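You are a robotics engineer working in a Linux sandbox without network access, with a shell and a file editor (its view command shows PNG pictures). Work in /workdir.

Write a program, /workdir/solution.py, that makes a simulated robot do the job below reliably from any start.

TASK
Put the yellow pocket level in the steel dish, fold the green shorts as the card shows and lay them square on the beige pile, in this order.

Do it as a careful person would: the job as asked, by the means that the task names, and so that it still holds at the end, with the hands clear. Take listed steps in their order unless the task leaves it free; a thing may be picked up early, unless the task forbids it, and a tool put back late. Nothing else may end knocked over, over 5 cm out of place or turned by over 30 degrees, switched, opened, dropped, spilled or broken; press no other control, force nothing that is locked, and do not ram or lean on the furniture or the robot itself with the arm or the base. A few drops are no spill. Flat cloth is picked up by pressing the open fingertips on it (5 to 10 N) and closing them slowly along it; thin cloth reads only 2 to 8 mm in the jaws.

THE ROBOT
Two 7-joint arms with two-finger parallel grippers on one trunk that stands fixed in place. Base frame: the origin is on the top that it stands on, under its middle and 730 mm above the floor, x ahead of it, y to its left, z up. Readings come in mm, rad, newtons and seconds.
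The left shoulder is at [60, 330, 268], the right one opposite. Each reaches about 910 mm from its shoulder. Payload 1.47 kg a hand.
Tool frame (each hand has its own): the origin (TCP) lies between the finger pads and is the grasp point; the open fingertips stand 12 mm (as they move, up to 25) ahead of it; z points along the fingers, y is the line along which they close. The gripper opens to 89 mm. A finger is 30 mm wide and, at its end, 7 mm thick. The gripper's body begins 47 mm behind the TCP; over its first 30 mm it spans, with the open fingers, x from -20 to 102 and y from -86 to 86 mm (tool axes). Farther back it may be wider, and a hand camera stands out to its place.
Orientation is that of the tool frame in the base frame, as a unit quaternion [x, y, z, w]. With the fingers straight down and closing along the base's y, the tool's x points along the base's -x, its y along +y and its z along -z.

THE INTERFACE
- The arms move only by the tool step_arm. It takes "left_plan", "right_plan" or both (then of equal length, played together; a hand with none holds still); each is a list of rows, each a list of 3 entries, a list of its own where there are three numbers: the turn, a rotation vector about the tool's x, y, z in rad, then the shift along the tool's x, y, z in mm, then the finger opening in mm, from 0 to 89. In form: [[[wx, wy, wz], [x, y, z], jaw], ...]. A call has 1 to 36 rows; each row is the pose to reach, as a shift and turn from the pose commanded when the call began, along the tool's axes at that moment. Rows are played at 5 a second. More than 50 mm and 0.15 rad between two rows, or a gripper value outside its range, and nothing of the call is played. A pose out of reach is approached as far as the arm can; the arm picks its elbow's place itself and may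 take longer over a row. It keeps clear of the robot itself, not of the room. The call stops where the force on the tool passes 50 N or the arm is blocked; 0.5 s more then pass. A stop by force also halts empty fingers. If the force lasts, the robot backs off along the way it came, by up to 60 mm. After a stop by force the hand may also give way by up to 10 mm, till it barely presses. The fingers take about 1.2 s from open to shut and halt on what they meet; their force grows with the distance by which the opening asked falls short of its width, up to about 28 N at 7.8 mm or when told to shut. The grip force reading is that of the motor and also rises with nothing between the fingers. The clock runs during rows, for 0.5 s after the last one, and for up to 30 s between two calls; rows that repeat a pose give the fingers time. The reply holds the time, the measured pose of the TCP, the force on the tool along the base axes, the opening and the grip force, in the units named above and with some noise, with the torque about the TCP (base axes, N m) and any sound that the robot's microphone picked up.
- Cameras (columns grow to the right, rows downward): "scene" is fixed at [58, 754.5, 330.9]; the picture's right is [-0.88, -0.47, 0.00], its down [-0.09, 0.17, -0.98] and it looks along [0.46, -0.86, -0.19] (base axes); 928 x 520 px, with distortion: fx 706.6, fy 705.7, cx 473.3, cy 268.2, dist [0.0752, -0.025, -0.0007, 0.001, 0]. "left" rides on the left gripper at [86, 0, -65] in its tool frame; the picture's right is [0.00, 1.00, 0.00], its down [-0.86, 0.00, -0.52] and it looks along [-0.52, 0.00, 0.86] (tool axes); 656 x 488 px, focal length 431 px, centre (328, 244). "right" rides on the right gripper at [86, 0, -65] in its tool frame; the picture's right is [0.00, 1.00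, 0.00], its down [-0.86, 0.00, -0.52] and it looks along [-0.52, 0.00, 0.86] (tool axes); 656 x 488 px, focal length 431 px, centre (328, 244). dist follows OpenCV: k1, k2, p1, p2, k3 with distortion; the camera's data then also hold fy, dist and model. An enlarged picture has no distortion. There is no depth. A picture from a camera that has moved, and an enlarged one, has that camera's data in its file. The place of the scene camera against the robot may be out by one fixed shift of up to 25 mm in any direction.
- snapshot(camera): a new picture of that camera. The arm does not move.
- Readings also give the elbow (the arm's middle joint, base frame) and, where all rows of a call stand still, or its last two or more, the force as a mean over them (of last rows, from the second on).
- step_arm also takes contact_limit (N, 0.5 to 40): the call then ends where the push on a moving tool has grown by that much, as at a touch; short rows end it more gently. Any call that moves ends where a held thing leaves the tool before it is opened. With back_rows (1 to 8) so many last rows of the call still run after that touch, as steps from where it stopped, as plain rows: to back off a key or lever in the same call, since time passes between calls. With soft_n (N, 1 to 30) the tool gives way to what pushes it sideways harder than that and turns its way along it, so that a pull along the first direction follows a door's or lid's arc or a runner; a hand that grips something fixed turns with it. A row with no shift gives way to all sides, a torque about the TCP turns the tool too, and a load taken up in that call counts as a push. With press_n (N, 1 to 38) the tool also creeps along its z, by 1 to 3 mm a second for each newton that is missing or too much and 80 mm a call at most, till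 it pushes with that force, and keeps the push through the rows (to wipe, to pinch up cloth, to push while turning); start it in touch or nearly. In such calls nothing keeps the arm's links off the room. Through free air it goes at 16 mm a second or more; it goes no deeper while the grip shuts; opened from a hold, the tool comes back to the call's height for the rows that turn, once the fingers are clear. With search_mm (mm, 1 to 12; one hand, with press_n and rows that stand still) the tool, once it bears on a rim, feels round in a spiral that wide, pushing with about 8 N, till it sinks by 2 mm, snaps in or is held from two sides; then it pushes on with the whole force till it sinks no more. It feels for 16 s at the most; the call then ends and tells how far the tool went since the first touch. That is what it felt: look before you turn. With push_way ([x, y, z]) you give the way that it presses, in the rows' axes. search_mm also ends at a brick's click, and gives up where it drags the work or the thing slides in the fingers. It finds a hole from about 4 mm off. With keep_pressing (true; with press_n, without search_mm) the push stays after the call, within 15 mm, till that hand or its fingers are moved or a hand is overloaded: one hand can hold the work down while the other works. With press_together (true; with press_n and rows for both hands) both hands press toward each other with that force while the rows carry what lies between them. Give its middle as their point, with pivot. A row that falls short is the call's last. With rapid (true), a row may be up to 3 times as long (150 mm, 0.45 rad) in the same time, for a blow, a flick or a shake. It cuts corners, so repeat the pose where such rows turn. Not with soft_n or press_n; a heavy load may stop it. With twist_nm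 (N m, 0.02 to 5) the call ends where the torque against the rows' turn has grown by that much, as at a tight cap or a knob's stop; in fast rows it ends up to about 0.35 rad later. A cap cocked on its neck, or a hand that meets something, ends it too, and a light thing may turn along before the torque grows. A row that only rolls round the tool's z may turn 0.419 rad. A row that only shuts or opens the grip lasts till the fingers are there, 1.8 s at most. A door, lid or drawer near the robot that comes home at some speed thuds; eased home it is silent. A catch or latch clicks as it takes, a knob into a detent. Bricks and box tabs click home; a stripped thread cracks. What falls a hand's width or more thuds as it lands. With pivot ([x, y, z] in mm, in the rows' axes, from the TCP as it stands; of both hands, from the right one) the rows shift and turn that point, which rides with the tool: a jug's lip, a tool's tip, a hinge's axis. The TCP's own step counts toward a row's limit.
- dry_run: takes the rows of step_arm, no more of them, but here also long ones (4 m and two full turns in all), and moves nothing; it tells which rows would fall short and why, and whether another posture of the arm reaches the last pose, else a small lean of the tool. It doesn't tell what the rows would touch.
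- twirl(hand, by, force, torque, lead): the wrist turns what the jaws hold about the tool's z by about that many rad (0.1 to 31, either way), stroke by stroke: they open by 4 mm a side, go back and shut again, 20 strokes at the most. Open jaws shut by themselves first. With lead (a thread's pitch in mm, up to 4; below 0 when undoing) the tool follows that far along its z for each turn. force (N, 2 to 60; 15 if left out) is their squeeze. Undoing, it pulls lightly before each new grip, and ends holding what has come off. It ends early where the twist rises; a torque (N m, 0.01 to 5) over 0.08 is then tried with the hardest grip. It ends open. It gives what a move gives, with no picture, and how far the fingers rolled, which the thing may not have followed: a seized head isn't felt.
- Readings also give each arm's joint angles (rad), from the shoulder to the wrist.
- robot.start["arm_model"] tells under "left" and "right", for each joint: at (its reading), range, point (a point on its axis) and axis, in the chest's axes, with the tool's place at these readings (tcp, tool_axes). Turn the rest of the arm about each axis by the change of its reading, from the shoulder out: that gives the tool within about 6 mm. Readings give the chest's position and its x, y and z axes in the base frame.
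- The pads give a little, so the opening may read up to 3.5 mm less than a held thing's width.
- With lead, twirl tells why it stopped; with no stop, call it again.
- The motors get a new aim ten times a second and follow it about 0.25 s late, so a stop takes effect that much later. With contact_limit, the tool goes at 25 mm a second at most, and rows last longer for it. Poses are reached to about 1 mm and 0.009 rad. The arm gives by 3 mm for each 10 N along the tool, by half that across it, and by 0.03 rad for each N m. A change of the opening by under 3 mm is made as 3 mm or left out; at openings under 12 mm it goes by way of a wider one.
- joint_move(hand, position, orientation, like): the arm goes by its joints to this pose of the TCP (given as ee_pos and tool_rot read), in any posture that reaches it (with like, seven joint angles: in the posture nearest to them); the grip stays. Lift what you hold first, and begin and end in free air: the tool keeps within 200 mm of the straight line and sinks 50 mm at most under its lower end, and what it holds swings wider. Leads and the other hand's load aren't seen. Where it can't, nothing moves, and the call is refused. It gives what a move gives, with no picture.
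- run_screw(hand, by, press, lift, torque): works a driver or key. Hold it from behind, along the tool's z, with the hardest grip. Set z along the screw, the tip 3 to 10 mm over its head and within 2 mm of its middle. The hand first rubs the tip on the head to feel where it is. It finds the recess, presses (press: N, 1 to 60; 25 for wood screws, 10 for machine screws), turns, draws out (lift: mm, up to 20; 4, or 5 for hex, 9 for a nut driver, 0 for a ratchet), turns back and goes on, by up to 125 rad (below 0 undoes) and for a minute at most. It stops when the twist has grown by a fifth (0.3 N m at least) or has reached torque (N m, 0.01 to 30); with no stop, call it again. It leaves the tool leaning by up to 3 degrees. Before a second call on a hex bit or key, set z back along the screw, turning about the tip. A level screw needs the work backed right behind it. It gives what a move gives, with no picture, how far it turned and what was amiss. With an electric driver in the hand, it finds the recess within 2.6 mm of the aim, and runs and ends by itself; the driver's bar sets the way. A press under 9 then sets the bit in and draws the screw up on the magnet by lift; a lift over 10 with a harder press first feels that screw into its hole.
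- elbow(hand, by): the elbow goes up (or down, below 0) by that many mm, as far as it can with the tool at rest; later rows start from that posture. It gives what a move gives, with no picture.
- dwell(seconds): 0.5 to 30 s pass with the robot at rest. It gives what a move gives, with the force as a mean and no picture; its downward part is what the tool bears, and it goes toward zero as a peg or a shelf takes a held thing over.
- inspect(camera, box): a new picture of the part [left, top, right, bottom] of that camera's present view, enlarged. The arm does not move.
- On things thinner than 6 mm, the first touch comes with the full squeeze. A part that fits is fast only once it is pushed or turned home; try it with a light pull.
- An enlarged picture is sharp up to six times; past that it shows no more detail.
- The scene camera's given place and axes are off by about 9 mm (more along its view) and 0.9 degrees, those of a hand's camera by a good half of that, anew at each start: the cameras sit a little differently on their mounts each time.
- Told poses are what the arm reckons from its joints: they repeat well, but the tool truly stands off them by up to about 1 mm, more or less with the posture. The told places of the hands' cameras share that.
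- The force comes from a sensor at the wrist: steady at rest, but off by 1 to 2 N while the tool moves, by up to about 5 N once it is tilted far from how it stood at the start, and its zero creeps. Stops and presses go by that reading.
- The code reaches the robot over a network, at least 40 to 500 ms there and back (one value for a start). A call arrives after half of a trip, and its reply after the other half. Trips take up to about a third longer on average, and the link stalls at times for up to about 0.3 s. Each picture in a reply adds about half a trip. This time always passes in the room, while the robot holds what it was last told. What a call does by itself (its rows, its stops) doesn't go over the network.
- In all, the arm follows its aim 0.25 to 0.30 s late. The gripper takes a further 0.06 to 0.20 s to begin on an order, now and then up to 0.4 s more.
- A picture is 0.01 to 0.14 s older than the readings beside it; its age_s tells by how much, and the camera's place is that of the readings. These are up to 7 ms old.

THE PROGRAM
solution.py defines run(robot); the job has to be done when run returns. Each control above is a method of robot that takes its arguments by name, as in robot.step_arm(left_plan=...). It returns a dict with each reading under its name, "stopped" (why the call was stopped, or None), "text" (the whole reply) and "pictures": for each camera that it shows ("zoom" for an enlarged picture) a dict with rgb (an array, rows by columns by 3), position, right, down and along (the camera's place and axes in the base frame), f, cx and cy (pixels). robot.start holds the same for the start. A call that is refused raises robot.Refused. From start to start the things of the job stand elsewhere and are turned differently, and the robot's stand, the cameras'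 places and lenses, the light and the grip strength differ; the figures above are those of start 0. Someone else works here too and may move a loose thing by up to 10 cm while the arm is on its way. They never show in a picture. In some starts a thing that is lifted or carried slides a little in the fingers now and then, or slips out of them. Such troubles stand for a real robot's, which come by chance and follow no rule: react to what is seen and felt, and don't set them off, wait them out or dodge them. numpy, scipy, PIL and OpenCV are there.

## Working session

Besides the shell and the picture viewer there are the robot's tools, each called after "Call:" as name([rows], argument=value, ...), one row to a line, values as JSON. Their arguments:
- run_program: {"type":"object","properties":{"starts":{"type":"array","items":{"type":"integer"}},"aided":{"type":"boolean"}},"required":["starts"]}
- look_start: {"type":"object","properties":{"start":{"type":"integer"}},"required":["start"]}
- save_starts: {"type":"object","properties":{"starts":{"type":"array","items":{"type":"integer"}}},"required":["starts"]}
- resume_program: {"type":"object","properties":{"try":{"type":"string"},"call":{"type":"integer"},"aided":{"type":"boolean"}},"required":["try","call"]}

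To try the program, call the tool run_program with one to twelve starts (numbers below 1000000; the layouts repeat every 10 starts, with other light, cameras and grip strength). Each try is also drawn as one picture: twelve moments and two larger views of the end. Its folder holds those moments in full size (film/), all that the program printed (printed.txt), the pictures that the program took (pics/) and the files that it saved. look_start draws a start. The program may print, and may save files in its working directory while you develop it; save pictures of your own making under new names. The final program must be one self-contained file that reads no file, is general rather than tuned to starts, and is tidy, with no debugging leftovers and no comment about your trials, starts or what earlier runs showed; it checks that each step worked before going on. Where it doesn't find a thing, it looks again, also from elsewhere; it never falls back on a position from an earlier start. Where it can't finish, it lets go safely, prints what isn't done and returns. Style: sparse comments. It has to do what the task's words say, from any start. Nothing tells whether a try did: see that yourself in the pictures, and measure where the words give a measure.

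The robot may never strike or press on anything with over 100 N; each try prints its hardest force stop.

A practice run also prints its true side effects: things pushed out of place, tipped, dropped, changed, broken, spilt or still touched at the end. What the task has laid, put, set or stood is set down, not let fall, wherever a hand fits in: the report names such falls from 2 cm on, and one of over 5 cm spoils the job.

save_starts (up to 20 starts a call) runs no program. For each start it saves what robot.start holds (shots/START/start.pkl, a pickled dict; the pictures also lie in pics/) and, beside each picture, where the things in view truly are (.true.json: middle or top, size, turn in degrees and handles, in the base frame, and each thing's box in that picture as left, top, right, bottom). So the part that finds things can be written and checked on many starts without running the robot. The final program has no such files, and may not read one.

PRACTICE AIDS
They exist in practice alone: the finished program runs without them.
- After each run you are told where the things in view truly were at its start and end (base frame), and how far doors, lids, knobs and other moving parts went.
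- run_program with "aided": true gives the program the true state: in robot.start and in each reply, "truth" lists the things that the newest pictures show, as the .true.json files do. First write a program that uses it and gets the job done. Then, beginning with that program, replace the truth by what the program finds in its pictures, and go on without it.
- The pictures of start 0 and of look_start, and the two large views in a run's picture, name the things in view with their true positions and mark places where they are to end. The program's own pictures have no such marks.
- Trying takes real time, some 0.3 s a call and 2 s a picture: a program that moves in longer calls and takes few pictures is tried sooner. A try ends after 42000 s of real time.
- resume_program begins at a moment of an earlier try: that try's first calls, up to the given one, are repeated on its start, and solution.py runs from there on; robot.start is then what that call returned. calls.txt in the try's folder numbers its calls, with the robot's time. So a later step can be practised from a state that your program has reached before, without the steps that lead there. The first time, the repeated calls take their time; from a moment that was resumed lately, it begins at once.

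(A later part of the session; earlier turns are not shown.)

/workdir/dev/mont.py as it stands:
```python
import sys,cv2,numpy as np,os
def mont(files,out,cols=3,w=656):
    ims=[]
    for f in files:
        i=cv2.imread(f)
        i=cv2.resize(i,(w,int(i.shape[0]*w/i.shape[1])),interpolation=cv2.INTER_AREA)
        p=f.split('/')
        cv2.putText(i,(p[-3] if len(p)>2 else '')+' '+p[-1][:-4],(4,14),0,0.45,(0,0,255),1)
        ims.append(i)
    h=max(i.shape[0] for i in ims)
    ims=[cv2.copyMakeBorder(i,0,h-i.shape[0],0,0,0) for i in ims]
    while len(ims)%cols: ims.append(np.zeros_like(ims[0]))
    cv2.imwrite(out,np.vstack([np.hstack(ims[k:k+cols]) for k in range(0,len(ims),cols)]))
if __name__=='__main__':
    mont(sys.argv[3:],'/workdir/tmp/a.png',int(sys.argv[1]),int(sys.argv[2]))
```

Call:
run_program(starts=[6,16,26,36,46,56,66,76,86,96,106,116], aided=true)

```text
start 6: the program ran to its end; ended at 153 s after 75 calls; force stops 1, the hardest at 50 N; side effects: none; picture: runs/015_start6/film.png
truly, at the start (base frame, mm): yellow pocket level middle [276.0, -66.0, 16.0], turned -144.0 degrees; steel dish top [323.0, -267.0, 4.0], turned -109.0 degrees; green work shorts middle [302.0, 158.0, 27.0], its own corners (two of the hem, then the upper outer ends) [[271.0, 183.0, 1.0], [240.0, 81.0, 1.0], [432.0, 109.0, 2.0], [342.0, 224.0, 1.0]], the middle of its top edge [396.0, 256.0, 1.0], 24% lying open; steel dish middle [323.0, -267.0, 10.0], turned -109.0 degrees
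truly, at the end (base frame, mm): yellow pocket level middle [321.0, -266.0, 20.0], turned 161.0 degrees; steel dish top [323.0, -267.0, 4.0], turned -109.0 degrees; green work shorts middle [343.0, 301.0, 28.0], its own corners (two of the hem, then the upper outer ends) [[314.0, 238.0, 1.0], [333.0, 219.0, 10.0], [467.0, 241.0, 7.0], [426.0, 230.0, 34.0]], the middle of its top edge [523.0, 300.0, 10.0], 20% lying open; steel dish middle [323.0, -267.0, 10.0], turned -109.0 degrees

start 16: the program ran to its end; ended at 114 s after 58 calls; force stops 0; side effects: none; picture: runs/015_start16/film.png
truly, at the start (base frame, mm): yellow pocket level middle [276.0, -66.0, 16.0], turned -144.0 degrees; steel dish top [323.0, -267.0, 4.0], turned -109.0 degrees; green work shorts middle [302.0, 158.0, 27.0], its own corners (two of the hem, then the upper outer ends) [[271.0, 183.0, 1.0], [240.0, 81.0, 1.0], [432.0, 109.0, 2.0], [342.0, 224.0, 1.0]], the middle of its top edge [396.0, 256.0, 1.0], 24% lying open; steel dish middle [323.0, -267.0, 10.0], turned -109.0 degrees; folding card middle [570.0, 542.0, 130.0], turned -92.0 degrees
truly, at the end (base frame, mm): yellow pocket level middle [322.0, -267.0, 20.0], turned 161.0 degrees; steel dish top [323.0, -267.0, 4.0], turned -109.0 degrees; green work shorts middle [425.0, 81.0, 12.0], its own corners (two of the hem, then the upper outer ends) [[162.0, 38.0, 1.0], [589.0, -220.0, 3.0], [574.0, 222.0, 10.0], [410.0, 207.0, 2.0]], the middle of its top edge [511.0, 178.0, 3.0], 59% lying open; steel dish middle [323.0, -267.0, 10.0], turned -109.0 degrees

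start 26: the program ran to its end; ended at 140 s after 66 calls; force stops 1, the hardest at 62 N; side effects: none; picture: runs/015_start26/film.png
truly, at the start (base frame, mm): yellow pocket level middle [276.0, -66.0, 16.0], turned -144.0 degrees; steel dish top [323.0, -267.0, 4.0], turned -109.0 degrees; green work shorts middle [302.0, 158.0, 27.0], its own corners (two of the hem, then the upper outer ends) [[271.0, 183.0, 1.0], [240.0, 81.0, 1.0], [432.0, 109.0, 2.0], [342.0, 224.0, 1.0]], the middle of its top edge [396.0, 256.0, 1.0], 24% lying open; steel dish middle [323.0, -267.0, 10.0], turned -109.0 degrees; folding card middle [570.0, 542.0, 130.0], turned -92.0 degrees
truly, at the end (base frame, mm): yellow pocket level middle [323.0, -268.0, 20.0], turned 161.0 degrees; steel dish top [323.0, -267.0, 4.0], turned -109.0 degrees; green work shorts middle [492.0, 96.0, 24.0], its own corners (two of the hem, then the upper outer ends) [[437.0, 180.0, 52.0], [569.0, -164.0, 2.0], [410.0, 141.0, 2.0], [437.0, 188.0, 1.0]], the middle of its top edge [484.0, 163.0, 1.0], 27% lying open; steel dish middle [323.0, -267.0, 10.0], turned -109.0 degrees

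start 36: the program ran to its end; ended at 119 s after 66 calls; force stops 0; side effects: none; picture: runs/015_start36/film.png
truly, at the start (base frame, mm): yellow pocket level middle [276.0, -66.0, 16.0], turned -144.0 degrees; steel dish top [323.0, -267.0, 4.0], turned -109.0 degrees; green work shorts middle [302.0, 158.0, 27.0], its own corners (two of the hem, then the upper outer ends) [[271.0, 183.0, 1.0], [240.0, 81.0, 1.0], [432.0, 109.0, 2.0], [342.0, 224.0, 1.0]], the middle of its top edge [396.0, 256.0, 1.0], 24% lying open; steel dish middle [323.0, -267.0, 10.0], turned -109.0 degrees
truly, at the end (base frame, mm): yellow pocket level middle [324.0, -266.0, 20.0], turned 161.0 degrees; steel dish top [323.0, -267.0, 4.0], turned -109.0 degrees; green work shorts middle [495.0, 124.0, 14.0], its own corners (two of the hem, then the upper outer ends) [[286.0, 54.0, 2.0], [554.0, -200.0, 2.0], [593.0, 238.0, 17.0], [506.0, 281.0, 41.0]], the middle of its top edge [511.0, 216.0, 1.0], 45% lying open; steel dish middle [323.0, -267.0, 10.0], turned -109.0 degrees

start 46: the program ran to its end; ended at 154 s after 74 calls; force stops 0; side effects: none; picture: runs/015_start46/film.png
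truly, at the start (base frame, mm): yellow pocket level middle [276.0, -66.0, 16.0], turned -144.0 degrees; steel dish top [323.0, -267.0, 4.0], turned -109.0 degrees; green work shorts middle [302.0, 158.0, 27.0], its own corners (two of the hem, then the upper outer ends) [[271.0, 183.0, 1.0], [240.0, 81.0, 1.0], [432.0, 109.0, 2.0], [342.0, 224.0, 1.0]], the middle of its top edge [396.0, 256.0, 1.0], 24% lying open; steel dish middle [323.0, -267.0, 10.0], turned -109.0 degrees; folding card middle [570.0, 542.0, 130.0], turned -92.0 degrees
truly, at the end (base frame, mm): yellow pocket level middle [323.0, -267.0, 20.0], turned 161.0 degrees; steel dish top [323.0, -267.0, 4.0], turned -109.0 degrees; green work shorts middle [433.0, 194.0, 14.0], its own corners (two of the hem, then the upper outer ends) [[431.0, 239.0, 29.0], [451.0, -133.0, 8.0], [603.0, 252.0, 16.0], [422.0, 367.0, 23.0]], the middle of its top edge [449.0, 328.0, 1.0], 53% lying open; steel dish middle [323.0, -267.0, 10.0], turned -109.0 degrees

start 56: the program ran to its end; ended at 158 s after 79 calls; force stops 0; side effects: none; picture: runs/015_start56/film.png
truly, at the start (base frame, mm): yellow pocket level middle [276.0, -66.0, 16.0], turned -144.0 degrees; steel dish top [323.0, -267.0, 4.0], turned -109.0 degrees; green work shorts middle [302.0, 158.0, 27.0], its own corners (two of the hem, then the upper outer ends) [[271.0, 183.0, 1.0], [240.0, 81.0, 1.0], [432.0, 109.0, 2.0], [342.0, 224.0, 1.0]], the middle of its top edge [396.0, 256.0, 1.0], 24% lying open; folding card middle [570.0, 542.0, 130.0], turned -92.0 degrees; steel dish middle [323.0, -267.0, 10.0], turned -109.0 degrees
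truly, at the end (base frame, mm): yellow pocket level middle [323.0, -268.0, 20.0], turned 161.0 degrees; steel dish top [323.0, -267.0, 4.0], turned -109.0 degrees; green work shorts middle [511.0, 27.0, 12.0], its own corners (two of the hem, then the upper outer ends) [[531.0, -208.0, 26.0], [592.0, -221.0, 9.0], [599.0, 219.0, 21.0], [562.0, 219.0, 49.0]], the middle of its top edge [477.0, 272.0, 3.0], 41% lying open; steel dish middle [323.0, -267.0, 10.0], turned -109.0 degrees

start 66: the program ran to its end; ended at 127 s after 58 calls; force stops 0; side effects: none; picture: runs/015_start66/film.png
truly, at the start (base frame, mm): yellow pocket level middle [276.0, -66.0, 16.0], turned -144.0 degrees; steel dish top [323.0, -267.0, 4.0], turned -109.0 degrees; green work shorts middle [302.0, 158.0, 27.0], its own corners (two of the hem, then the upper outer ends) [[271.0, 183.0, 1.0], [240.0, 81.0, 1.0], [432.0, 109.0, 2.0], [342.0, 224.0, 1.0]], the middle of its top edge [396.0, 256.0, 1.0], 24% lying open; steel dish middle [323.0, -267.0, 10.0], turned -109.0 degrees
truly, at the end (base frame, mm): yellow pocket level middle [323.0, -267.0, 20.0], turned 161.0 degrees; steel dish top [323.0, -267.0, 4.0], turned -109.0 degrees; green work shorts middle [511.0, -15.0, 12.0], its own corners (two of the hem, then the upper outer ends) [[472.0, -212.0, 11.0], [608.0, -221.0, 2.0], [537.0, 233.0, 9.0], [579.0, 116.0, 36.0]], the middle of its top edge [556.0, 213.0, 22.0], 37% lying open; steel dish middle [323.0, -267.0, 10.0], turned -109.0 degrees

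start 76: the program ran to its end; ended at 157 s after 72 calls; force stops 0; side effects: none; picture: runs/015_start76/film.png
truly, at the start (base frame, mm): yellow pocket level middle [276.0, -66.0, 16.0], turned -144.0 degrees; steel dish top [323.0, -267.0, 4.0], turned -109.0 degrees; green work shorts middle [302.0, 158.0, 27.0], its own corners (two of the hem, then the upper outer ends) [[271.0, 183.0, 1.0], [240.0, 81.0, 1.0], [432.0, 109.0, 2.0], [342.0, 224.0, 1.0]], the middle of its top edge [396.0, 256.0, 1.0], 24% lying open; steel dish middle [323.0, -267.0, 10.0], turned -109.0 degrees; folding card middle [570.0, 542.0, 130.0], turned -92.0 degrees
truly, at the end (base frame, mm): yellow pocket level middle [322.0, -266.0, 20.0], turned 161.0 degrees; steel dish top [323.0, -267.0, 4.0], turned -109.0 degrees; green work shorts middle [519.0, 13.0, 11.0], its own corners (two of the hem, then the upper outer ends) [[556.0, -245.0, 8.0], [606.0, -225.0, 2.0], [591.0, 208.0, 12.0], [587.0, 200.0, 23.0]], the middle of its top edge [433.0, 169.0, 26.0], 42% lying open; steel dish middle [323.0, -267.0, 10.0], turned -109.0 degrees

start 86: the program ran to its end; ended at 166 s after 77 calls; force stops 1, the hardest at 72 N; side effects: none; picture: runs/015_start86/film.png
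truly, at the start (base frame, mm): yellow pocket level middle [276.0, -66.0, 16.0], turned -144.0 degrees; green work shorts middle [302.0, 158.0, 27.0], its own corners (two of the hem, then the upper outer ends) [[271.0, 183.0, 1.0], [240.0, 81.0, 1.0], [432.0, 109.0, 2.0], [342.0, 224.0, 1.0]], the middle of its top edge [396.0, 256.0, 1.0], 24% lying open; steel dish middle [323.0, -267.0, 10.0], turned -109.0 degrees
truly, at the end (base frame, mm): yellow pocket level middle [323.0, -266.0, 20.0], turned 161.0 degrees; steel dish top [323.0, -267.0, 4.0], turned -109.0 degrees; green work shorts middle [343.0, 404.0, 21.0], its own corners (two of the hem, then the upper outer ends) [[423.0, 610.0, 11.0], [347.0, 294.0, 2.0], [425.0, 244.0, 14.0], [411.0, 400.0, 1.0]], the middle of its top edge [411.0, 339.0, 8.0], 39% lying open; steel dish middle [323.0, -267.0, 10.0], turned -109.0 degrees

start 96: the program ran to its end; ended at 147 s after 63 calls; force stops 0; side effects: none; picture: runs/015_start96/film.png
truly, at the start (base frame, mm): yellow pocket level middle [276.0, -66.0, 16.0], turned -144.0 degrees; steel dish top [323.0, -267.0, 4.0], turned -109.0 degrees; green work shorts middle [302.0, 158.0, 27.0], its own corners (two of the hem, then the upper outer ends) [[271.0, 183.0, 1.0], [240.0, 81.0, 1.0], [432.0, 109.0, 2.0], [342.0, 224.0, 1.0]], the middle of its top edge [396.0, 256.0, 1.0], 24% lying open; steel dish middle [323.0, -267.0, 10.0], turned -109.0 degrees; folding card middle [570.0, 542.0, 130.0], turned -92.0 degrees
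truly, at the end (base frame, mm): yellow pocket level middle [345.0, -235.0, 20.0], turned 161.0 degrees; steel dish top [323.0, -267.0, 4.0], turned -109.0 degrees; green work shorts middle [487.0, 60.0, 17.0], its own corners (two of the hem, then the upper outer ends) [[439.0, 39.0, 1.0], [528.0, 152.0, 51.0], [640.0, 198.0, 40.0], [606.0, 33.0, 4.0]], the middle of its top edge [485.0, 125.0, 16.0], 33% lying open; steel dish middle [323.0, -267.0, 10.0], turned -109.0 degrees

start 106: the program ran to its end; ended at 168 s after 72 calls; force stops 0; side effects: none; picture: runs/015_start106/film.png
truly, at the start (base frame, mm): yellow pocket level middle [276.0, -66.0, 16.0], turned -144.0 degrees; steel dish top [323.0, -267.0, 4.0], turned -109.0 degrees; green work shorts middle [302.0, 158.0, 27.0], its own corners (two of the hem, then the upper outer ends) [[271.0, 183.0, 1.0], [240.0, 81.0, 1.0], [432.0, 109.0, 2.0], [342.0, 224.0, 1.0]], the middle of its top edge [396.0, 256.0, 1.0], 24% lying open; folding card middle [570.0, 542.0, 130.0], turned -92.0 degrees; steel dish middle [323.0, -267.0, 10.0], turned -109.0 degrees
truly, at the end (base frame, mm): yellow pocket level middle [323.0, -268.0, 20.0], turned 161.0 degrees; steel dish top [323.0, -267.0, 4.0], turned -109.0 degrees; green work shorts middle [474.0, -2.0, 14.0], its own corners (two of the hem, then the upper outer ends) [[509.0, -207.0, 4.0], [588.0, -211.0, 1.0], [599.0, 199.0, 1.0], [342.0, 124.0, 27.0]], the middle of its top edge [445.0, 205.0, 2.0], 45% lying open; steel dish middle [323.0, -267.0, 10.0], turned -109.0 degrees

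start 116: the program ran to its end; ended at 119 s after 62 calls; force stops 0; side effects: none; picture: runs/015_start116/film.png
truly, at the start (base frame, mm): yellow pocket level middle [276.0, -66.0, 16.0], turned -144.0 degrees; steel dish top [323.0, -267.0, 4.0], turned -109.0 degrees; green work shorts middle [302.0, 158.0, 27.0], its own corners (two of the hem, then the upper outer ends) [[271.0, 183.0, 1.0], [240.0, 81.0, 1.0], [432.0, 109.0, 2.0], [342.0, 224.0, 1.0]], the middle of its top edge [396.0, 256.0, 1.0], 24% lying open; steel dish middle [323.0, -267.0, 10.0], turned -109.0 degrees; folding card middle [570.0, 542.0, 130.0], turned -92.0 degrees
truly, at the end (base frame, mm): yellow pocket level middle [323.0, -267.0, 20.0], turned 161.0 degrees; steel dish top [323.0, -267.0, 4.0], turned -109.0 degrees; green work shorts middle [491.0, 103.0, 13.0], its own corners (two of the hem, then the upper outer ends) [[368.0, 172.0, 15.0], [567.0, -218.0, 2.0], [613.0, 211.0, 16.0], [513.0, 311.0, 18.0]], the middle of its top edge [449.0, 174.0, 2.0], 50% lying open; steel dish middle [323.0, -267.0, 10.0], turned -109.0 degrees
```

```bash
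cd /workdir; python3 dev/mont.py 4 440 runs/015_start{6,16,26,36,46,56,66,76,86,96,106,116}/B.png; cp tmp/a.png tmp/b.png;  python3 dev/mont.py 4 440 runs/015_start{6,16,26,36,46,56,66,76,86,96,106,116}/C.png; cp tmp/a.png tmp/c.png; python3 dev/mont.py 4 440 runs/015_start{6,16,26,36,46,56,66,76,86,96,106,116}/D.png
```

```text
(no output)
```

View /workdir/tmp/b.png

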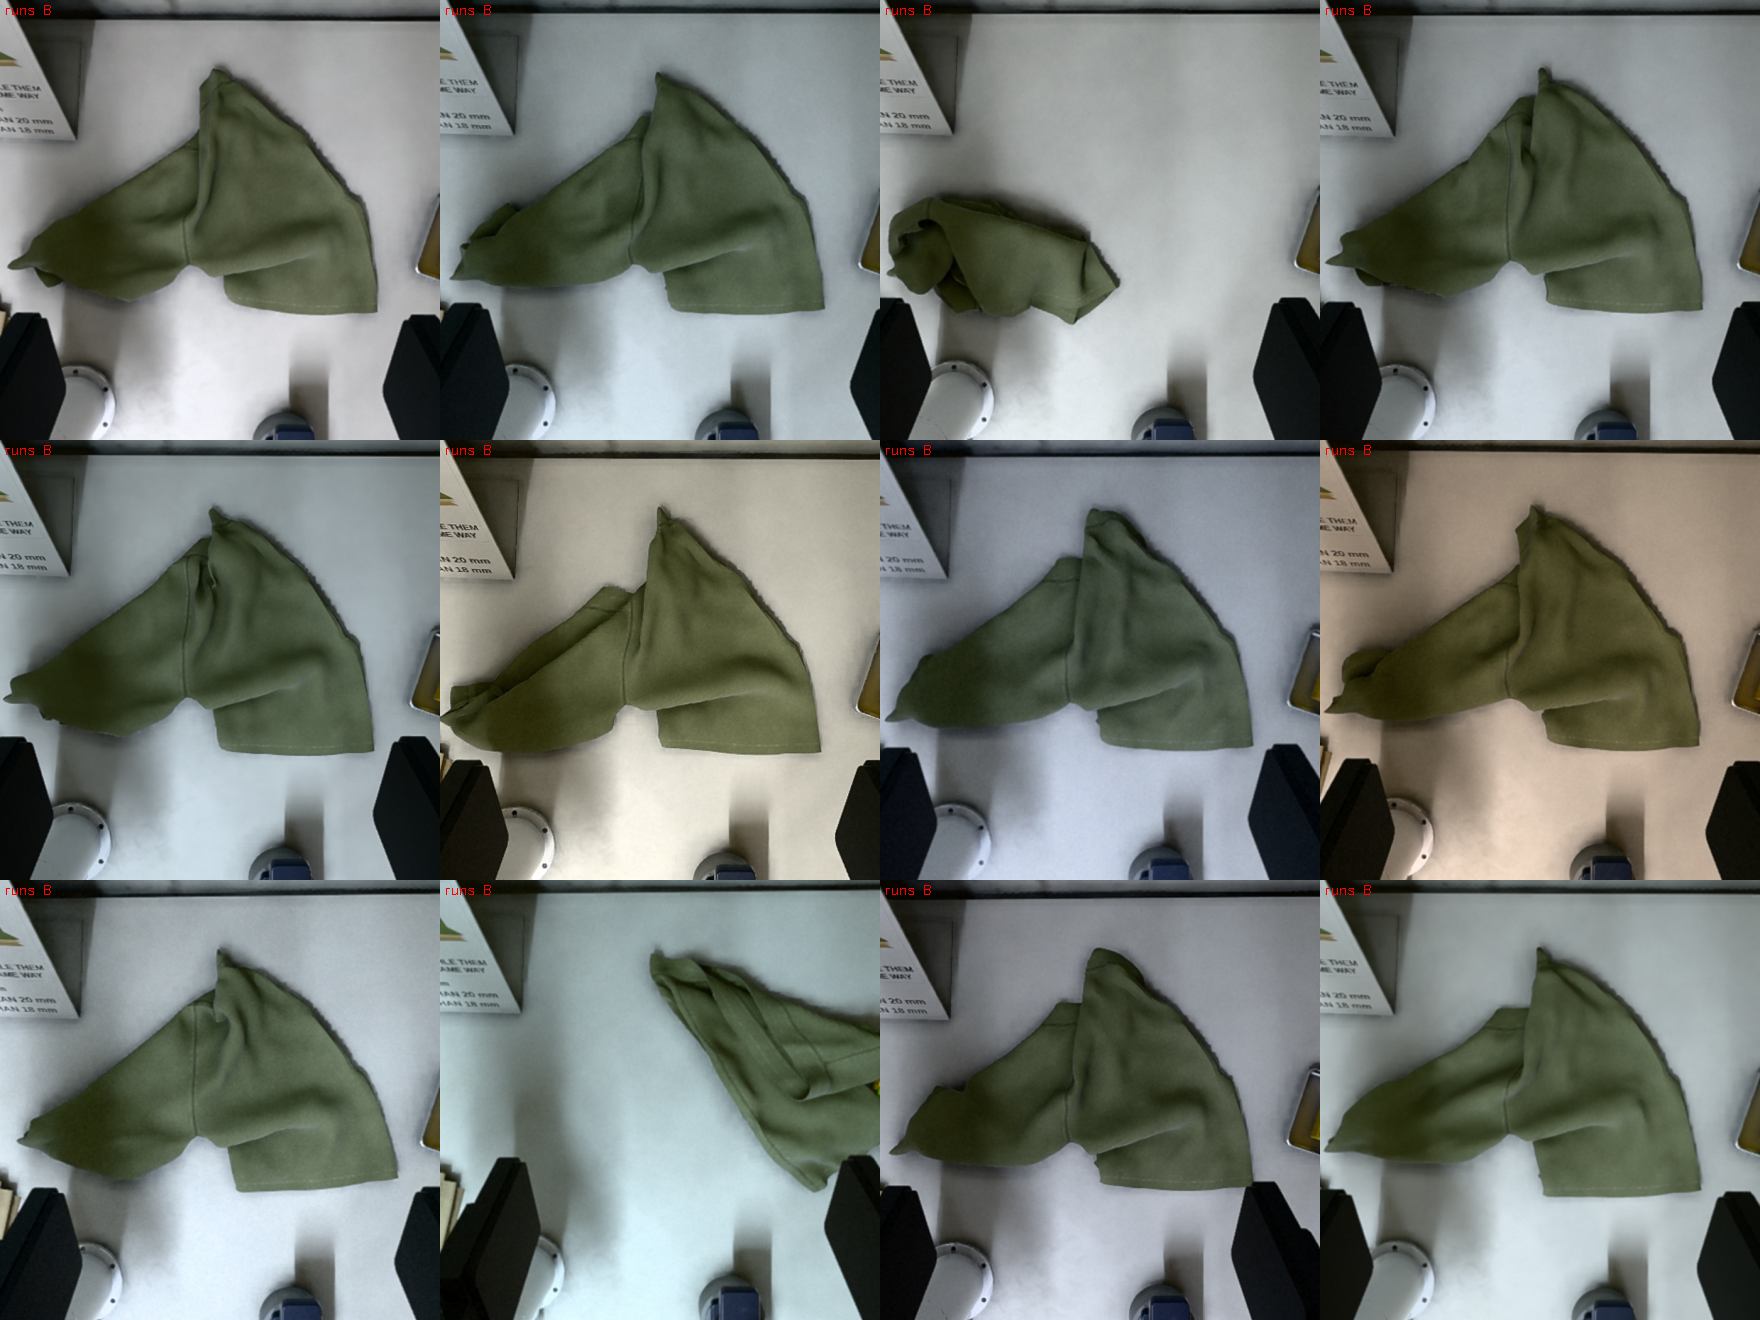

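View /workdir/tmp/c.png

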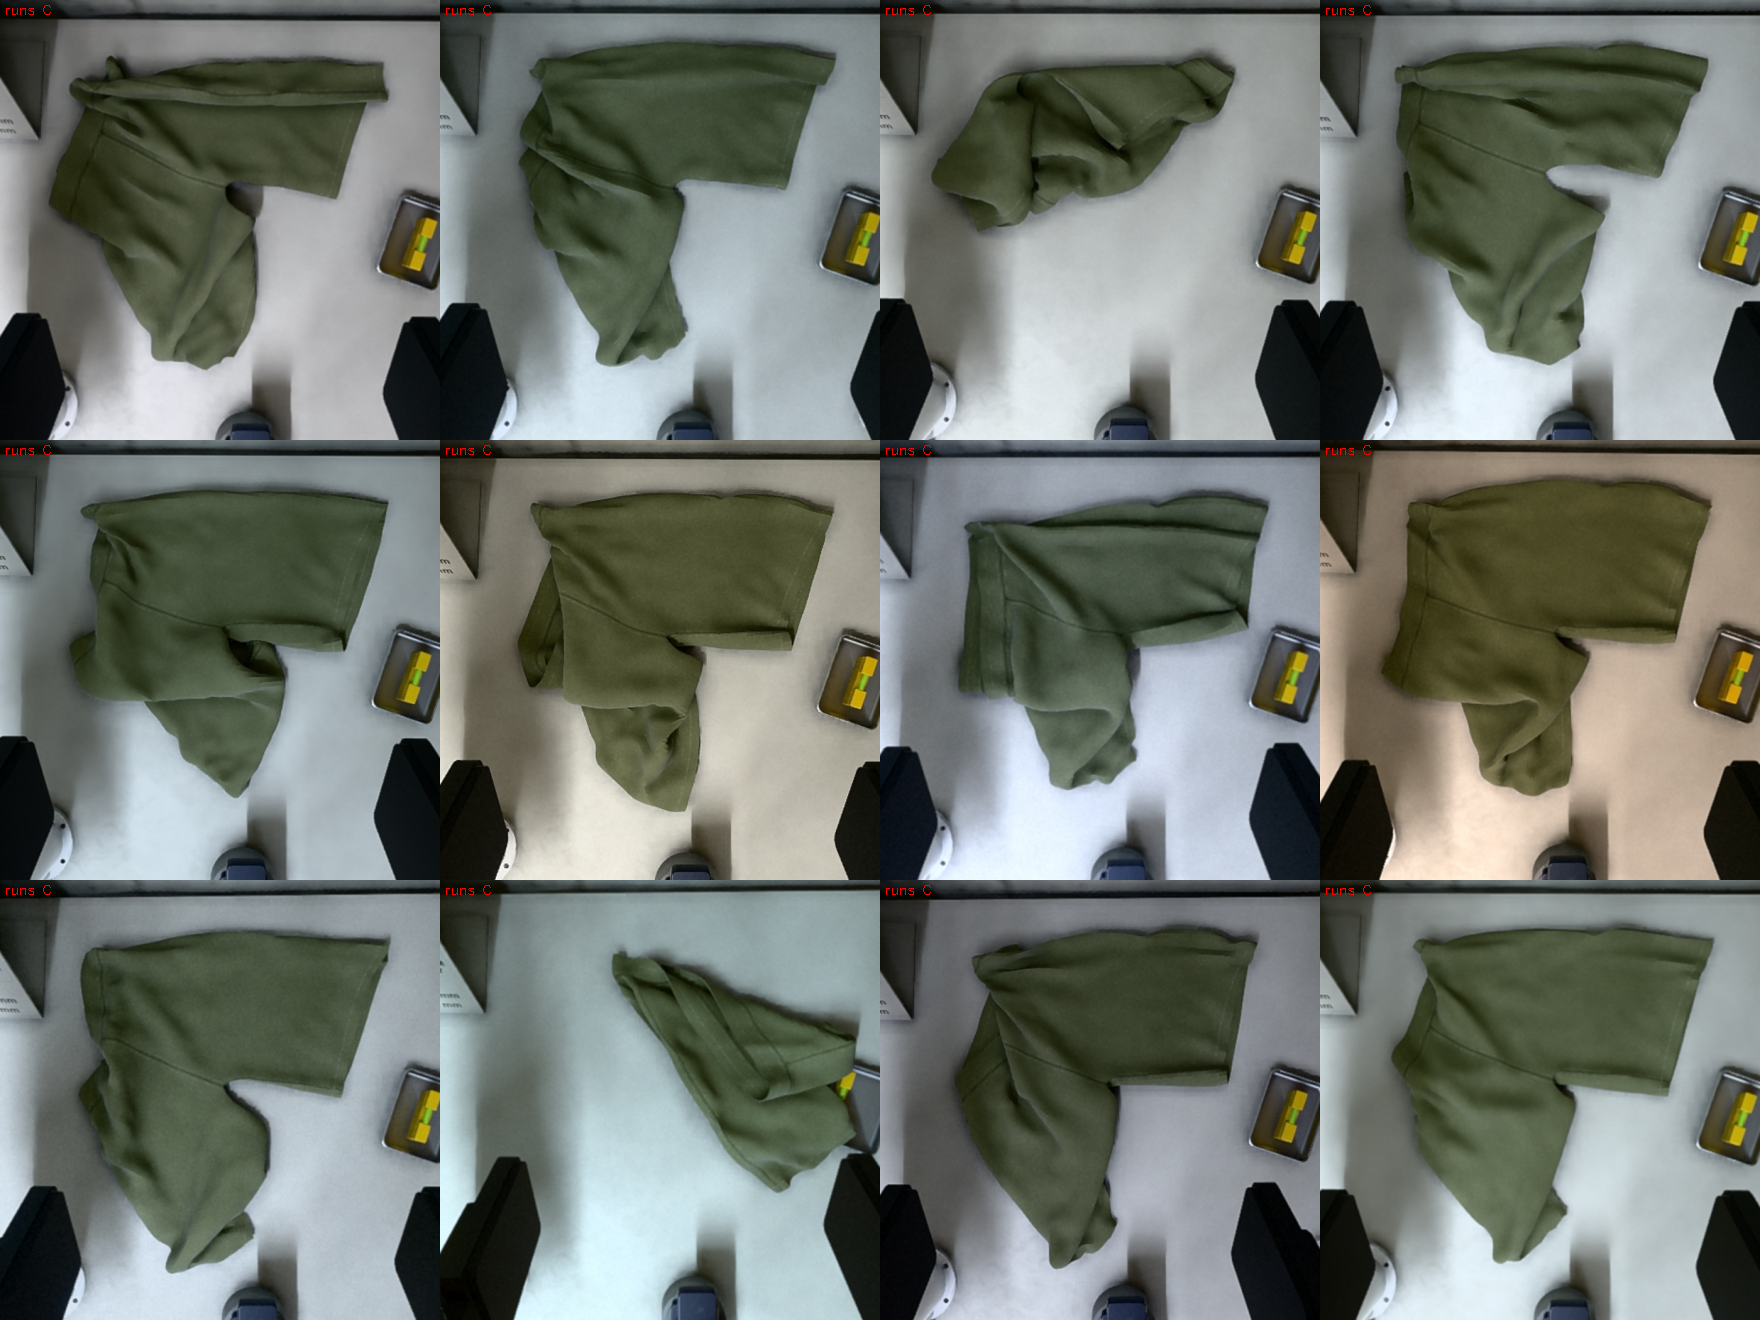

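View /workdir/tmp/a.png

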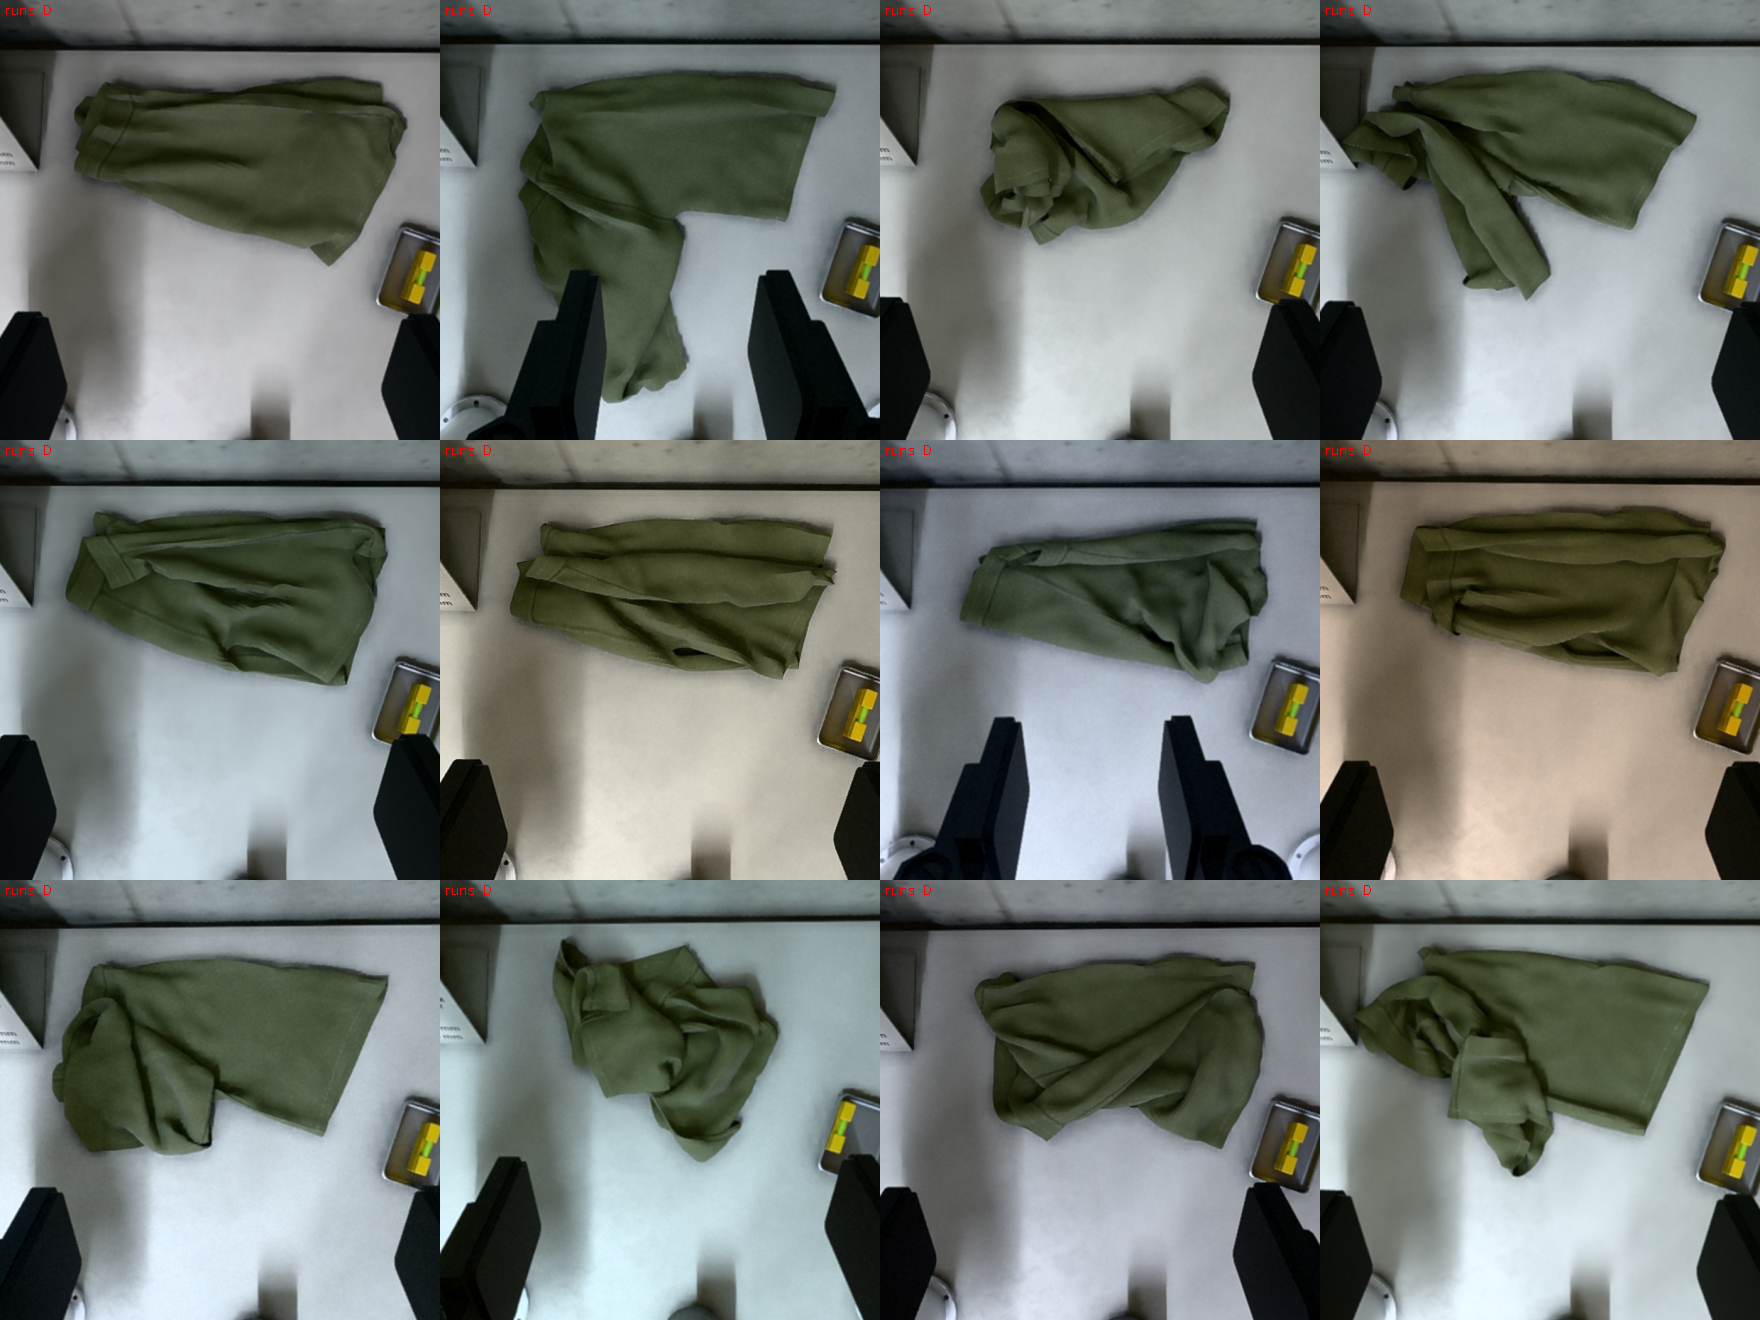

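```bash
cd /workdir; for s in 6 26 86 96; do echo "== $s"; grep -v -e "   T " -e level -e "^low" -e "^free" runs/015_start$s/log.txt | sed 's/ real=[0-9]*//; s/\.0\([],]\)/\1/g' | cut -c1-190; done
```

```text
== 6
variant 0 sequential False grip 18 64 profile [(200, 600)] C 0 0
corner right [453.8 108.3] -10.466168291377269
corner left [255.7 283.6] 89.79511170974042
pinched t=33.1 | l [258, 257, 28] gap 10.5 F [0.6, 1.2, 10.1] | r [435, 112, 29] gap 6.1 F [-0.1, -0.8, 7.9]
hung 1 t=36.6 | l [286, 285, 477] gap 6.7 F [1.1, -5.3, -1.3] | r [374, -242, 477] gap 4.8 F [-0.7, 4.9, -1]
laid 1 t=41.9 | l [287, 401, 52] gap 6.3 F [0.2, -0.7, 0.3] | r [569, 110, 32] gap 4.8 F [-0.9, -0.8, 3.1]
W1 [590.2 105.4] 57.844972223277566 H1 [ 206.7 -148.6] 2.797321544547752 460.07154596428904
pinched t=64.4 | l [564, 96, 29] gap 6.3 F [-0.9, 0.3, 8.6] | r [229, -128, 28] gap 10.5 F [-0.4, -1.1, 8.6]
hung 2 t=68.3 | l [262, 210, 603] gap 4.0 F [0.2, -1, -1.7] | r [260, -187, 602] gap 10.1 F [-0.2, 0.6, -0.9]
span 420 t=69.1 | l [263, 219, 603] gap 4.0 F [0.2, -1, -1.6] | r [260, -197, 602] gap 10.1 F [0, 1, -0.7]
span 428 t=70.0 | l [263, 223, 603] gap 4.0 F [0.4, -1.2, -2] | r [260, -201, 602] gap 10.1 F [-0.3, 1, -0.7]
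span 436 t=70.9 | l [263, 227, 603] gap 4.0 F [0.1, -1.1, -1.2] | r [260, -205, 602] gap 10.1 F [-0.1, 1.3, -0.9]
span 444 t=71.8 | l [263, 231, 602] gap 4.0 F [0.2, -2.2, -1.5] | r [261, -209, 602] gap 10.1 F [-0.2, 1.8, -0.9]
span 452 t=72.6 | l [263, 234, 603] gap 4.0 F [0.1, -2.4, -1.6] | r [260, -213, 602] gap 10.1 F [-0.1, 2.3, -0.6]
laid 2 t=77.6 | l [573, 236, 32] gap 4.0 F [-1.1, -1.4, 4.1] | r [571, -216, 30] gap 10.1 F [-0.1, 1.7, 0.1]
W1 [604.4 220.8] H1 [ 595.5 -216.8] W2 [376.5 313. ] -124.07438998756759 H2 [115.5  66.9] -105.33094728499049 358.66908248086526
pinched t=101.3 | l [381, 284, 30] gap 7.6 F [1.3, -0.7, 7.9] | r [141, 85, 28] gap 9.2 F [2.3, 0.4, 6.9]
apex t=104.5 | l [439, 243, 147] gap 5.7 F [0.3, -1, -0.2] | r [316, -120, 267] gap 2.7 F [0.1, 1.2, -0.8]
laid 3 t=107.9 | l [586, 199, 36] gap 5.7 F [-3.7, 0.3, 12.5] | r [577, -196, 33] gap 3.1 F [-2, 0.7, 3.9]
D grips [410.8  24.8] [591.9 -27.8] length 512.2011579507988 width 297.1922031801248 244.61412123747755
   refused it found no way there; nothing moved
   !! left hand : row 9 (row 9: the arm would meet the other arm; short by 41.0 mm and 0.052 rad)
pinched t=131.6 | l [405, 28, 189] gap 0.0 F [-4.4, 0.8, 7.9] | r [612, -34, 33] gap 7.6 F [0, 2.1, 10.6]
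   stopped: stopped in row 8 (left hand): the force on the tool passed its limit at 50 N (the readings are from after the stop) (hand on the other arm); the commanded pose is now the measure
hung 4 t=133.7 | l [386, 107, 312] gap 1.7 F [0.8, 0.3, 0.1] | r [496, -44, 139] gap 5.7 F [-6.6, -3.7, -1.5]
span 236 t=137.0 | l [436, 368, 346] gap 0.0 F [0.3, -0.7, 0] | r [448, 134, 372] gap 5.7 F [-0.1, 0.1, -2.5]
span 241 t=137.9 | l [436, 370, 346] gap 0.0 F [0, -0.4, 0.2] | r [449, 132, 372] gap 5.7 F [-0.1, 0.3, -2.4]
laid 4 t=142.5 | l [211, 513, 71] gap 0.0 F [0.2, -0.3, 0.2] | r [236, 287, 95] gap 5.7 F [0.1, 0.1, 0.4]
== 26
variant 2 sequential True grip 18 64 profile [(200, 600)] C 20 0
corner right [461.2 108. ] -10.322975512629354
corner left [263.  286.4] 90.04588764502796
pinched t=33.9 | l [263, 261, 170] gap 88.8 F [0.5, 0.3, 0.2] | r [443, 115, 27] gap 8.4 F [-0.9, -1.1, 8.9]
pinched t=43.4 | l [295, 247, 34] gap 12.9 F [1, -1.6, 10.4] | r [418, -61, 245] gap 7.6 F [-0.9, 2.1, -1.9]
   stopped: stopped in row 8 (right hand): the held thing left the tool; the commanded pose is now the measured one
hung 1 t=45.7 | l [285, 274, 359] gap 9.5 F [0.2, 0.4, -1.9] | r [389, -188, 405] gap 0.0 F [0.2, -0.4, 0.2]
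span 560 t=47.0 | l [281, 296, 480] gap 9.5 F [0.9, 0.3, -2.5] | r [378, -256, 480] gap 0.0 F [0.2, -0.3, 0.1]
span 580 t=47.9 | l [279, 305, 480] gap 9.5 F [0.3, 0.4, -2.4] | r [380, -265, 480] gap 0.0 F [0.1, -0.3, 0]
span 600 t=48.8 | l [277, 315, 480] gap 9.5 F [0.7, 0.7, -2.5] | r [382, -275, 480] gap 0.0 F [0.1, -0.1, 0.2]
span 620 t=49.7 | l [276, 326, 480] gap 9.5 F [0.3, 0.2, -2.6] | r [384, -284, 480] gap 0.0 F [0.1, 0, 0.2]
laid 1 t=55.5 | l [290, 401, 56] gap 9.2 F [-0.6, 0.5, 3.3] | r [570, 110, 35] gap 0.0 F [0.1, -0.1, -0.3]
W1 [388.6 358.7] 85.6660681824326 H1 [247.9  72.7] 37.539766573621634 318.75433869401115
pinched t=86.7 | l [371, 338, 27] gap 24.4 F [-0.6, 1.1, 8.2] | r [256, 103, 28] gap 8.1 F [0.7, 0.1, 9]
hung 2 t=90.5 | l [261, 140, 602] gap 5.6 F [0.3, 0.2, -2.1] | r [262, -116, 603] gap 3.6 F [0.1, 0, -0.1]
span 281 t=91.3 | l [260, 149, 602] gap 5.6 F [0.4, -0.6, -2.3] | r [262, -126, 602] gap 3.6 F [0.3, 0.7, 0]
span 301 t=92.4 | l [261, 159, 602] gap 5.6 F [0.7, -2.1, -2.5] | r [262, -135, 603] gap 3.6 F [0.3, 2.2, 0]
laid 2 t=97.4 | l [571, 160, 32] gap 5.6 F [-0.2, -2, 4.6] | r [571, -141, 31] gap 3.6 F [0.1, 1.9, 3]
W1 [572.1 209.3] H1 [ 583.5 -172.2] W2 [419.2 309.1] -121.32881800869018 H2 [334.1 235. ] -149.83784348523346 112.76001850339252
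   refused it found no way there; nothing moved
   stopped: stopped in row 18 (left hand): the force on the tool passed its limit at 62 N (the readings are from after the stop) (hand on the other arm); the commanded pose is now the measur
pinched t=123.7 | l [437, 308, 28] gap 14.0 F [2.4, 1.2, 8.1] | r [350, 216, 32] gap 6.4 F [1.1, -2.6, 8.3]
   stopped: stopped in row 8 (right hand): the held thing left the tool; the commanded pose is now the measured one
apex t=126.2 | l [421, 263, 105] gap 10.1 F [0.5, 0.1, -0.7] | r [326, 68, 166] gap 0.3 F [0, 0, 0.3]
laid 3 t=129.9 | l [536, 185, 41] gap 10.4 F [-2.5, 1.7, 11.5] | r [545, -152, 36] gap 0.3 F [0.4, -0.3, 0.6]
D grips [430.7 -39.6] [583.1 -75.6] length 361.47102802879874 width 302.0416435449495 212.55465090217535
== 86
variant 8 sequential True grip 18 64 profile [(190, 595), (280, 335)] C 20 0
corner right [458.   98.7] -9.157855772917172
corner left [259.4 275.2] 90.3064521611008
pinched t=32.8 | l [259, 250, 170] gap 88.9 F [0, 0.3, -0.4] | r [440, 104, 28] gap 6.8 F [0, -1.7, 8.3]
pinched t=42.3 | l [295, 247, 31] gap 9.1 F [1, -2.2, 9.2] | r [418, -59, 245] gap 4.7 F [-1, 2.1, -2.4]
hung 1 t=45.1 | l [285, 282, 476] gap 6.0 F [0.6, -3, -1.5] | r [376, -244, 478] gap 4.7 F [-0.8, 2.8, -1.2]
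laid 1 t=50.3 | l [288, 401, 53] gap 6.0 F [-0.2, 0.3, 0] | r [569, 109, 31] gap 5.2 F [0, -0.3, 1.9]
W1 [586.2 101. ] 53.65694565829097 H1 [ 226.8 -180.3] 11.181708098435314 456.46288779734306
pinched t=71.3 | l [560, 94, 29] gap 7.3 F [-1.5, 0.7, 7] | r [247, -156, 27] gap 3.1 F [-0.5, 2.1, 10.1]
hung 2 t=75.3 | l [257, 207, 600] gap 6.5 F [0.1, -0.1, -2] | r [260, -188, 602] gap 2.9 F [0.2, 0.3, -0.5]
span 419 t=76.1 | l [257, 217, 600] gap 6.5 F [0.4, -0.9, -2.3] | r [260, -198, 602] gap 2.9 F [0.1, 0.8, -0.8]
span 439 t=77.0 | l [257, 226, 600] gap 6.5 F [0, -3.8, -2.4] | r [260, -208, 602] gap 2.9 F [0.1, 3.7, -0.5]
laid 2 t=81.7 | l [571, 228, 30] gap 6.5 F [-1.1, -3.7, 1.3] | r [570, -210, 31] gap 3.1 F [-0.8, 3.4, 2.9]
W1 [590.9 245. ] H1 [ 600.  -226.9] W2 [210.6 198.3] -144.05300352057446 H2 [ 78.7 121.6] 177.2139740553174 152.4907812626675
   refused it found no way there; nothing moved
   stopped: stopped in row 16 (left hand): the force on the tool passed its limit at 72 N (the readings are from after the stop) (hand on the other arm); the commanded pose is now the measur
pinched t=109.4 | l [196, 186, 28] gap 3.1 F [-0.5, 1.3, 8.1] | r [119, 51, 28] gap 0.0 F [0.3, -2, 7.6]
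apex t=112.6 | l [425, 254, 149] gap 3.1 F [-0.1, -0.2, -0.9] | r [317, -145, 270] gap 0.0 F [0, 0, -0.1]
laid 3 t=116.7 | l [553, 222, 34] gap 3.6 F [-1.5, -0.8, 6.2] | r [562, -205, 34] gap 0.0 F [-0.3, -0.1, 0.1]
D grips [353.5  47.5] [590.5 -11.1] length 481.8920055090872 width 380.6981043611937 300.0899051241988
pinched t=144.6 | l [356, 46, 28] gap 3.1 F [1.1, 2.2, 8.5] | r [579, -6, 31] gap 4.7 F [0.2, 0.9, 10.4]
hung 4 t=148.2 | l [436, 364, 341] gap 2.9 F [-0.2, 0.2, -1.1] | r [446, 136, 337] gap 4.4 F [0, -0.1, -1.3]
span 249 t=149.9 | l [436, 374, 340] gap 2.9 F [-0.2, 0.1, -1.1] | r [446, 127, 338] gap 4.4 F [0, 0.2, -1.1]
span 254 t=150.7 | l [435, 377, 340] gap 2.9 F [-0.1, 0.4, -1] | r [446, 124, 338] gap 4.4 F [-0.1, 0.4, -1.3]
laid 4 t=155.3 | l [211, 530, 69] gap 2.9 F [0.8, 0.1, 0.4] | r [219, 275, 66] gap 4.4 F [0.1, -0.1, -0.1]
== 96
variant 9 sequential False grip 28 56 profile [(190, 595), (280, 335)] C 10 20
corner right [465.2 101.3] -9.650788099789171
corner left [270.5 272.1] 91.89208389460615
pinched t=38.8 | l [274, 246, 34] gap 8.8 F [0.4, -0.7, 7.5] | r [446, 109, 26] gap 3.1 F [-0.2, 1.6, 8.8]
   stopped: stopped in row 11 (left hand): the held thing left the tool; the commanded pose is now the measured one
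hung 1 t=42.1 | l [282, 273, 377] gap 0.0 F [0.2, 0.1, -0.2] | r [395, -150, 377] gap 2.9 F [0.2, -0.2, -1.4]
span 560 t=43.9 | l [281, 296, 480] gap 0.0 F [0.3, -0.1, 0] | r [378, -256, 480] gap 2.9 F [0.2, -0.1, -2.7]
span 580 t=45.0 | l [279, 306, 480] gap 0.0 F [0.2, -0.1, -0.1] | r [380, -266, 480] gap 2.9 F [0.1, -0.2, -2.1]
span 600 t=46.2 | l [278, 315, 480] gap 0.0 F [0.3, -0.3, 0.1] | r [382, -275, 480] gap 2.9 F [0.2, -0.1, -2.4]
span 620 t=47.3 | l [276, 325, 480] gap 0.0 F [0.4, -0.1, 0] | r [384, -286, 480] gap 2.9 F [0.1, 0, -2]
laid 1 t=54.9 | l [290, 401, 55] gap 0.0 F [0.1, -0.1, 0.2] | r [570, 109, 35] gap 2.9 F [-0.3, -0.3, -0.1]
W1 [581.8 113.3] 78.50224191179929 H1 [  75.4 -364.8] 30.99515896847527 696.4228021449754
   refused it found no way there; nothing moved
   !! right hand : row 6 (row 6: the arm would meet the robot's body; short by 10.0 mm and 0.017 rad)
pinched t=76.0 | l [550, 97, 70] gap 0.0 F [0.2, 0, 0.3] | r [152, -351, 171] gap 0.0 F [-0.3, 0.1, 0.2]
hung 2 t=80.2 | l [260, 212, 604] gap 0.0 F [-0.1, 0, -0.1] | r [260, -189, 604] gap 0.0 F [-0.3, 0, -0.3]
span 420 t=82.2 | l [260, 223, 604] gap 0.0 F [0.1, -0.1, 0.1] | r [259, -199, 604] gap 0.0 F [-0.2, -0.2, -0.1]
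span 440 t=83.3 | l [260, 233, 604] gap 0.0 F [-0.1, 0.1, 0] | r [260, -210, 604] gap 0.0 F [-0.1, 0.1, -0.2]
span 460 t=84.5 | l [260, 242, 604] gap 0.0 F [-0.1, -0.1, -0.1] | r [260, -219, 604] gap 0.0 F [-0.1, -0.4, -0.2]
laid 2 t=91.5 | l [572, 240, 32] gap 0.0 F [0.1, -0.2, 0.1] | r [570, -218, 32] gap 0.0 F [-0.2, -0.1, -0.1]
W1 [581.8 112.7] H1 [581.8 112.7] W2 [543.2 110.5] -146.86359380692969 H2 [ 207.5 -154.2] -125.82375871097433 427.55771333729274
pinched t=117.2 | l [541, 74, 27] gap 6.0 F [-1.9, -0.1, 8.4] | r [244, -151, 28] gap 3.9 F [0.2, 1.6, 6.6]
   !! right hand : row 20 (row 20: the arm would meet the other arm; short by 6.0 mm and 0.017 rad)
apex t=130.4 | l [589, 180, 110] gap 5.2 F [7.3, 4.8, -1.4] | r [483, 150, 176] gap 3.9 F [-6.9, -4.4, 1.4]
   !! right hand : row 3 (row 3: the arm would meet the other arm; short by 8.0 mm and 0.035 rad)
laid 3 t=133.6 | l [593, 167, 72] gap 4.7 F [20.1, 13.4, -21.6] | r [540, 152, 134] gap 3.9 F [-20.3, -11.6, 20.9]
D grips [361.1  26.5] [342.6 -42.8] length 322.1491741264859 width 370.73341250307885 127.72069295925992
```

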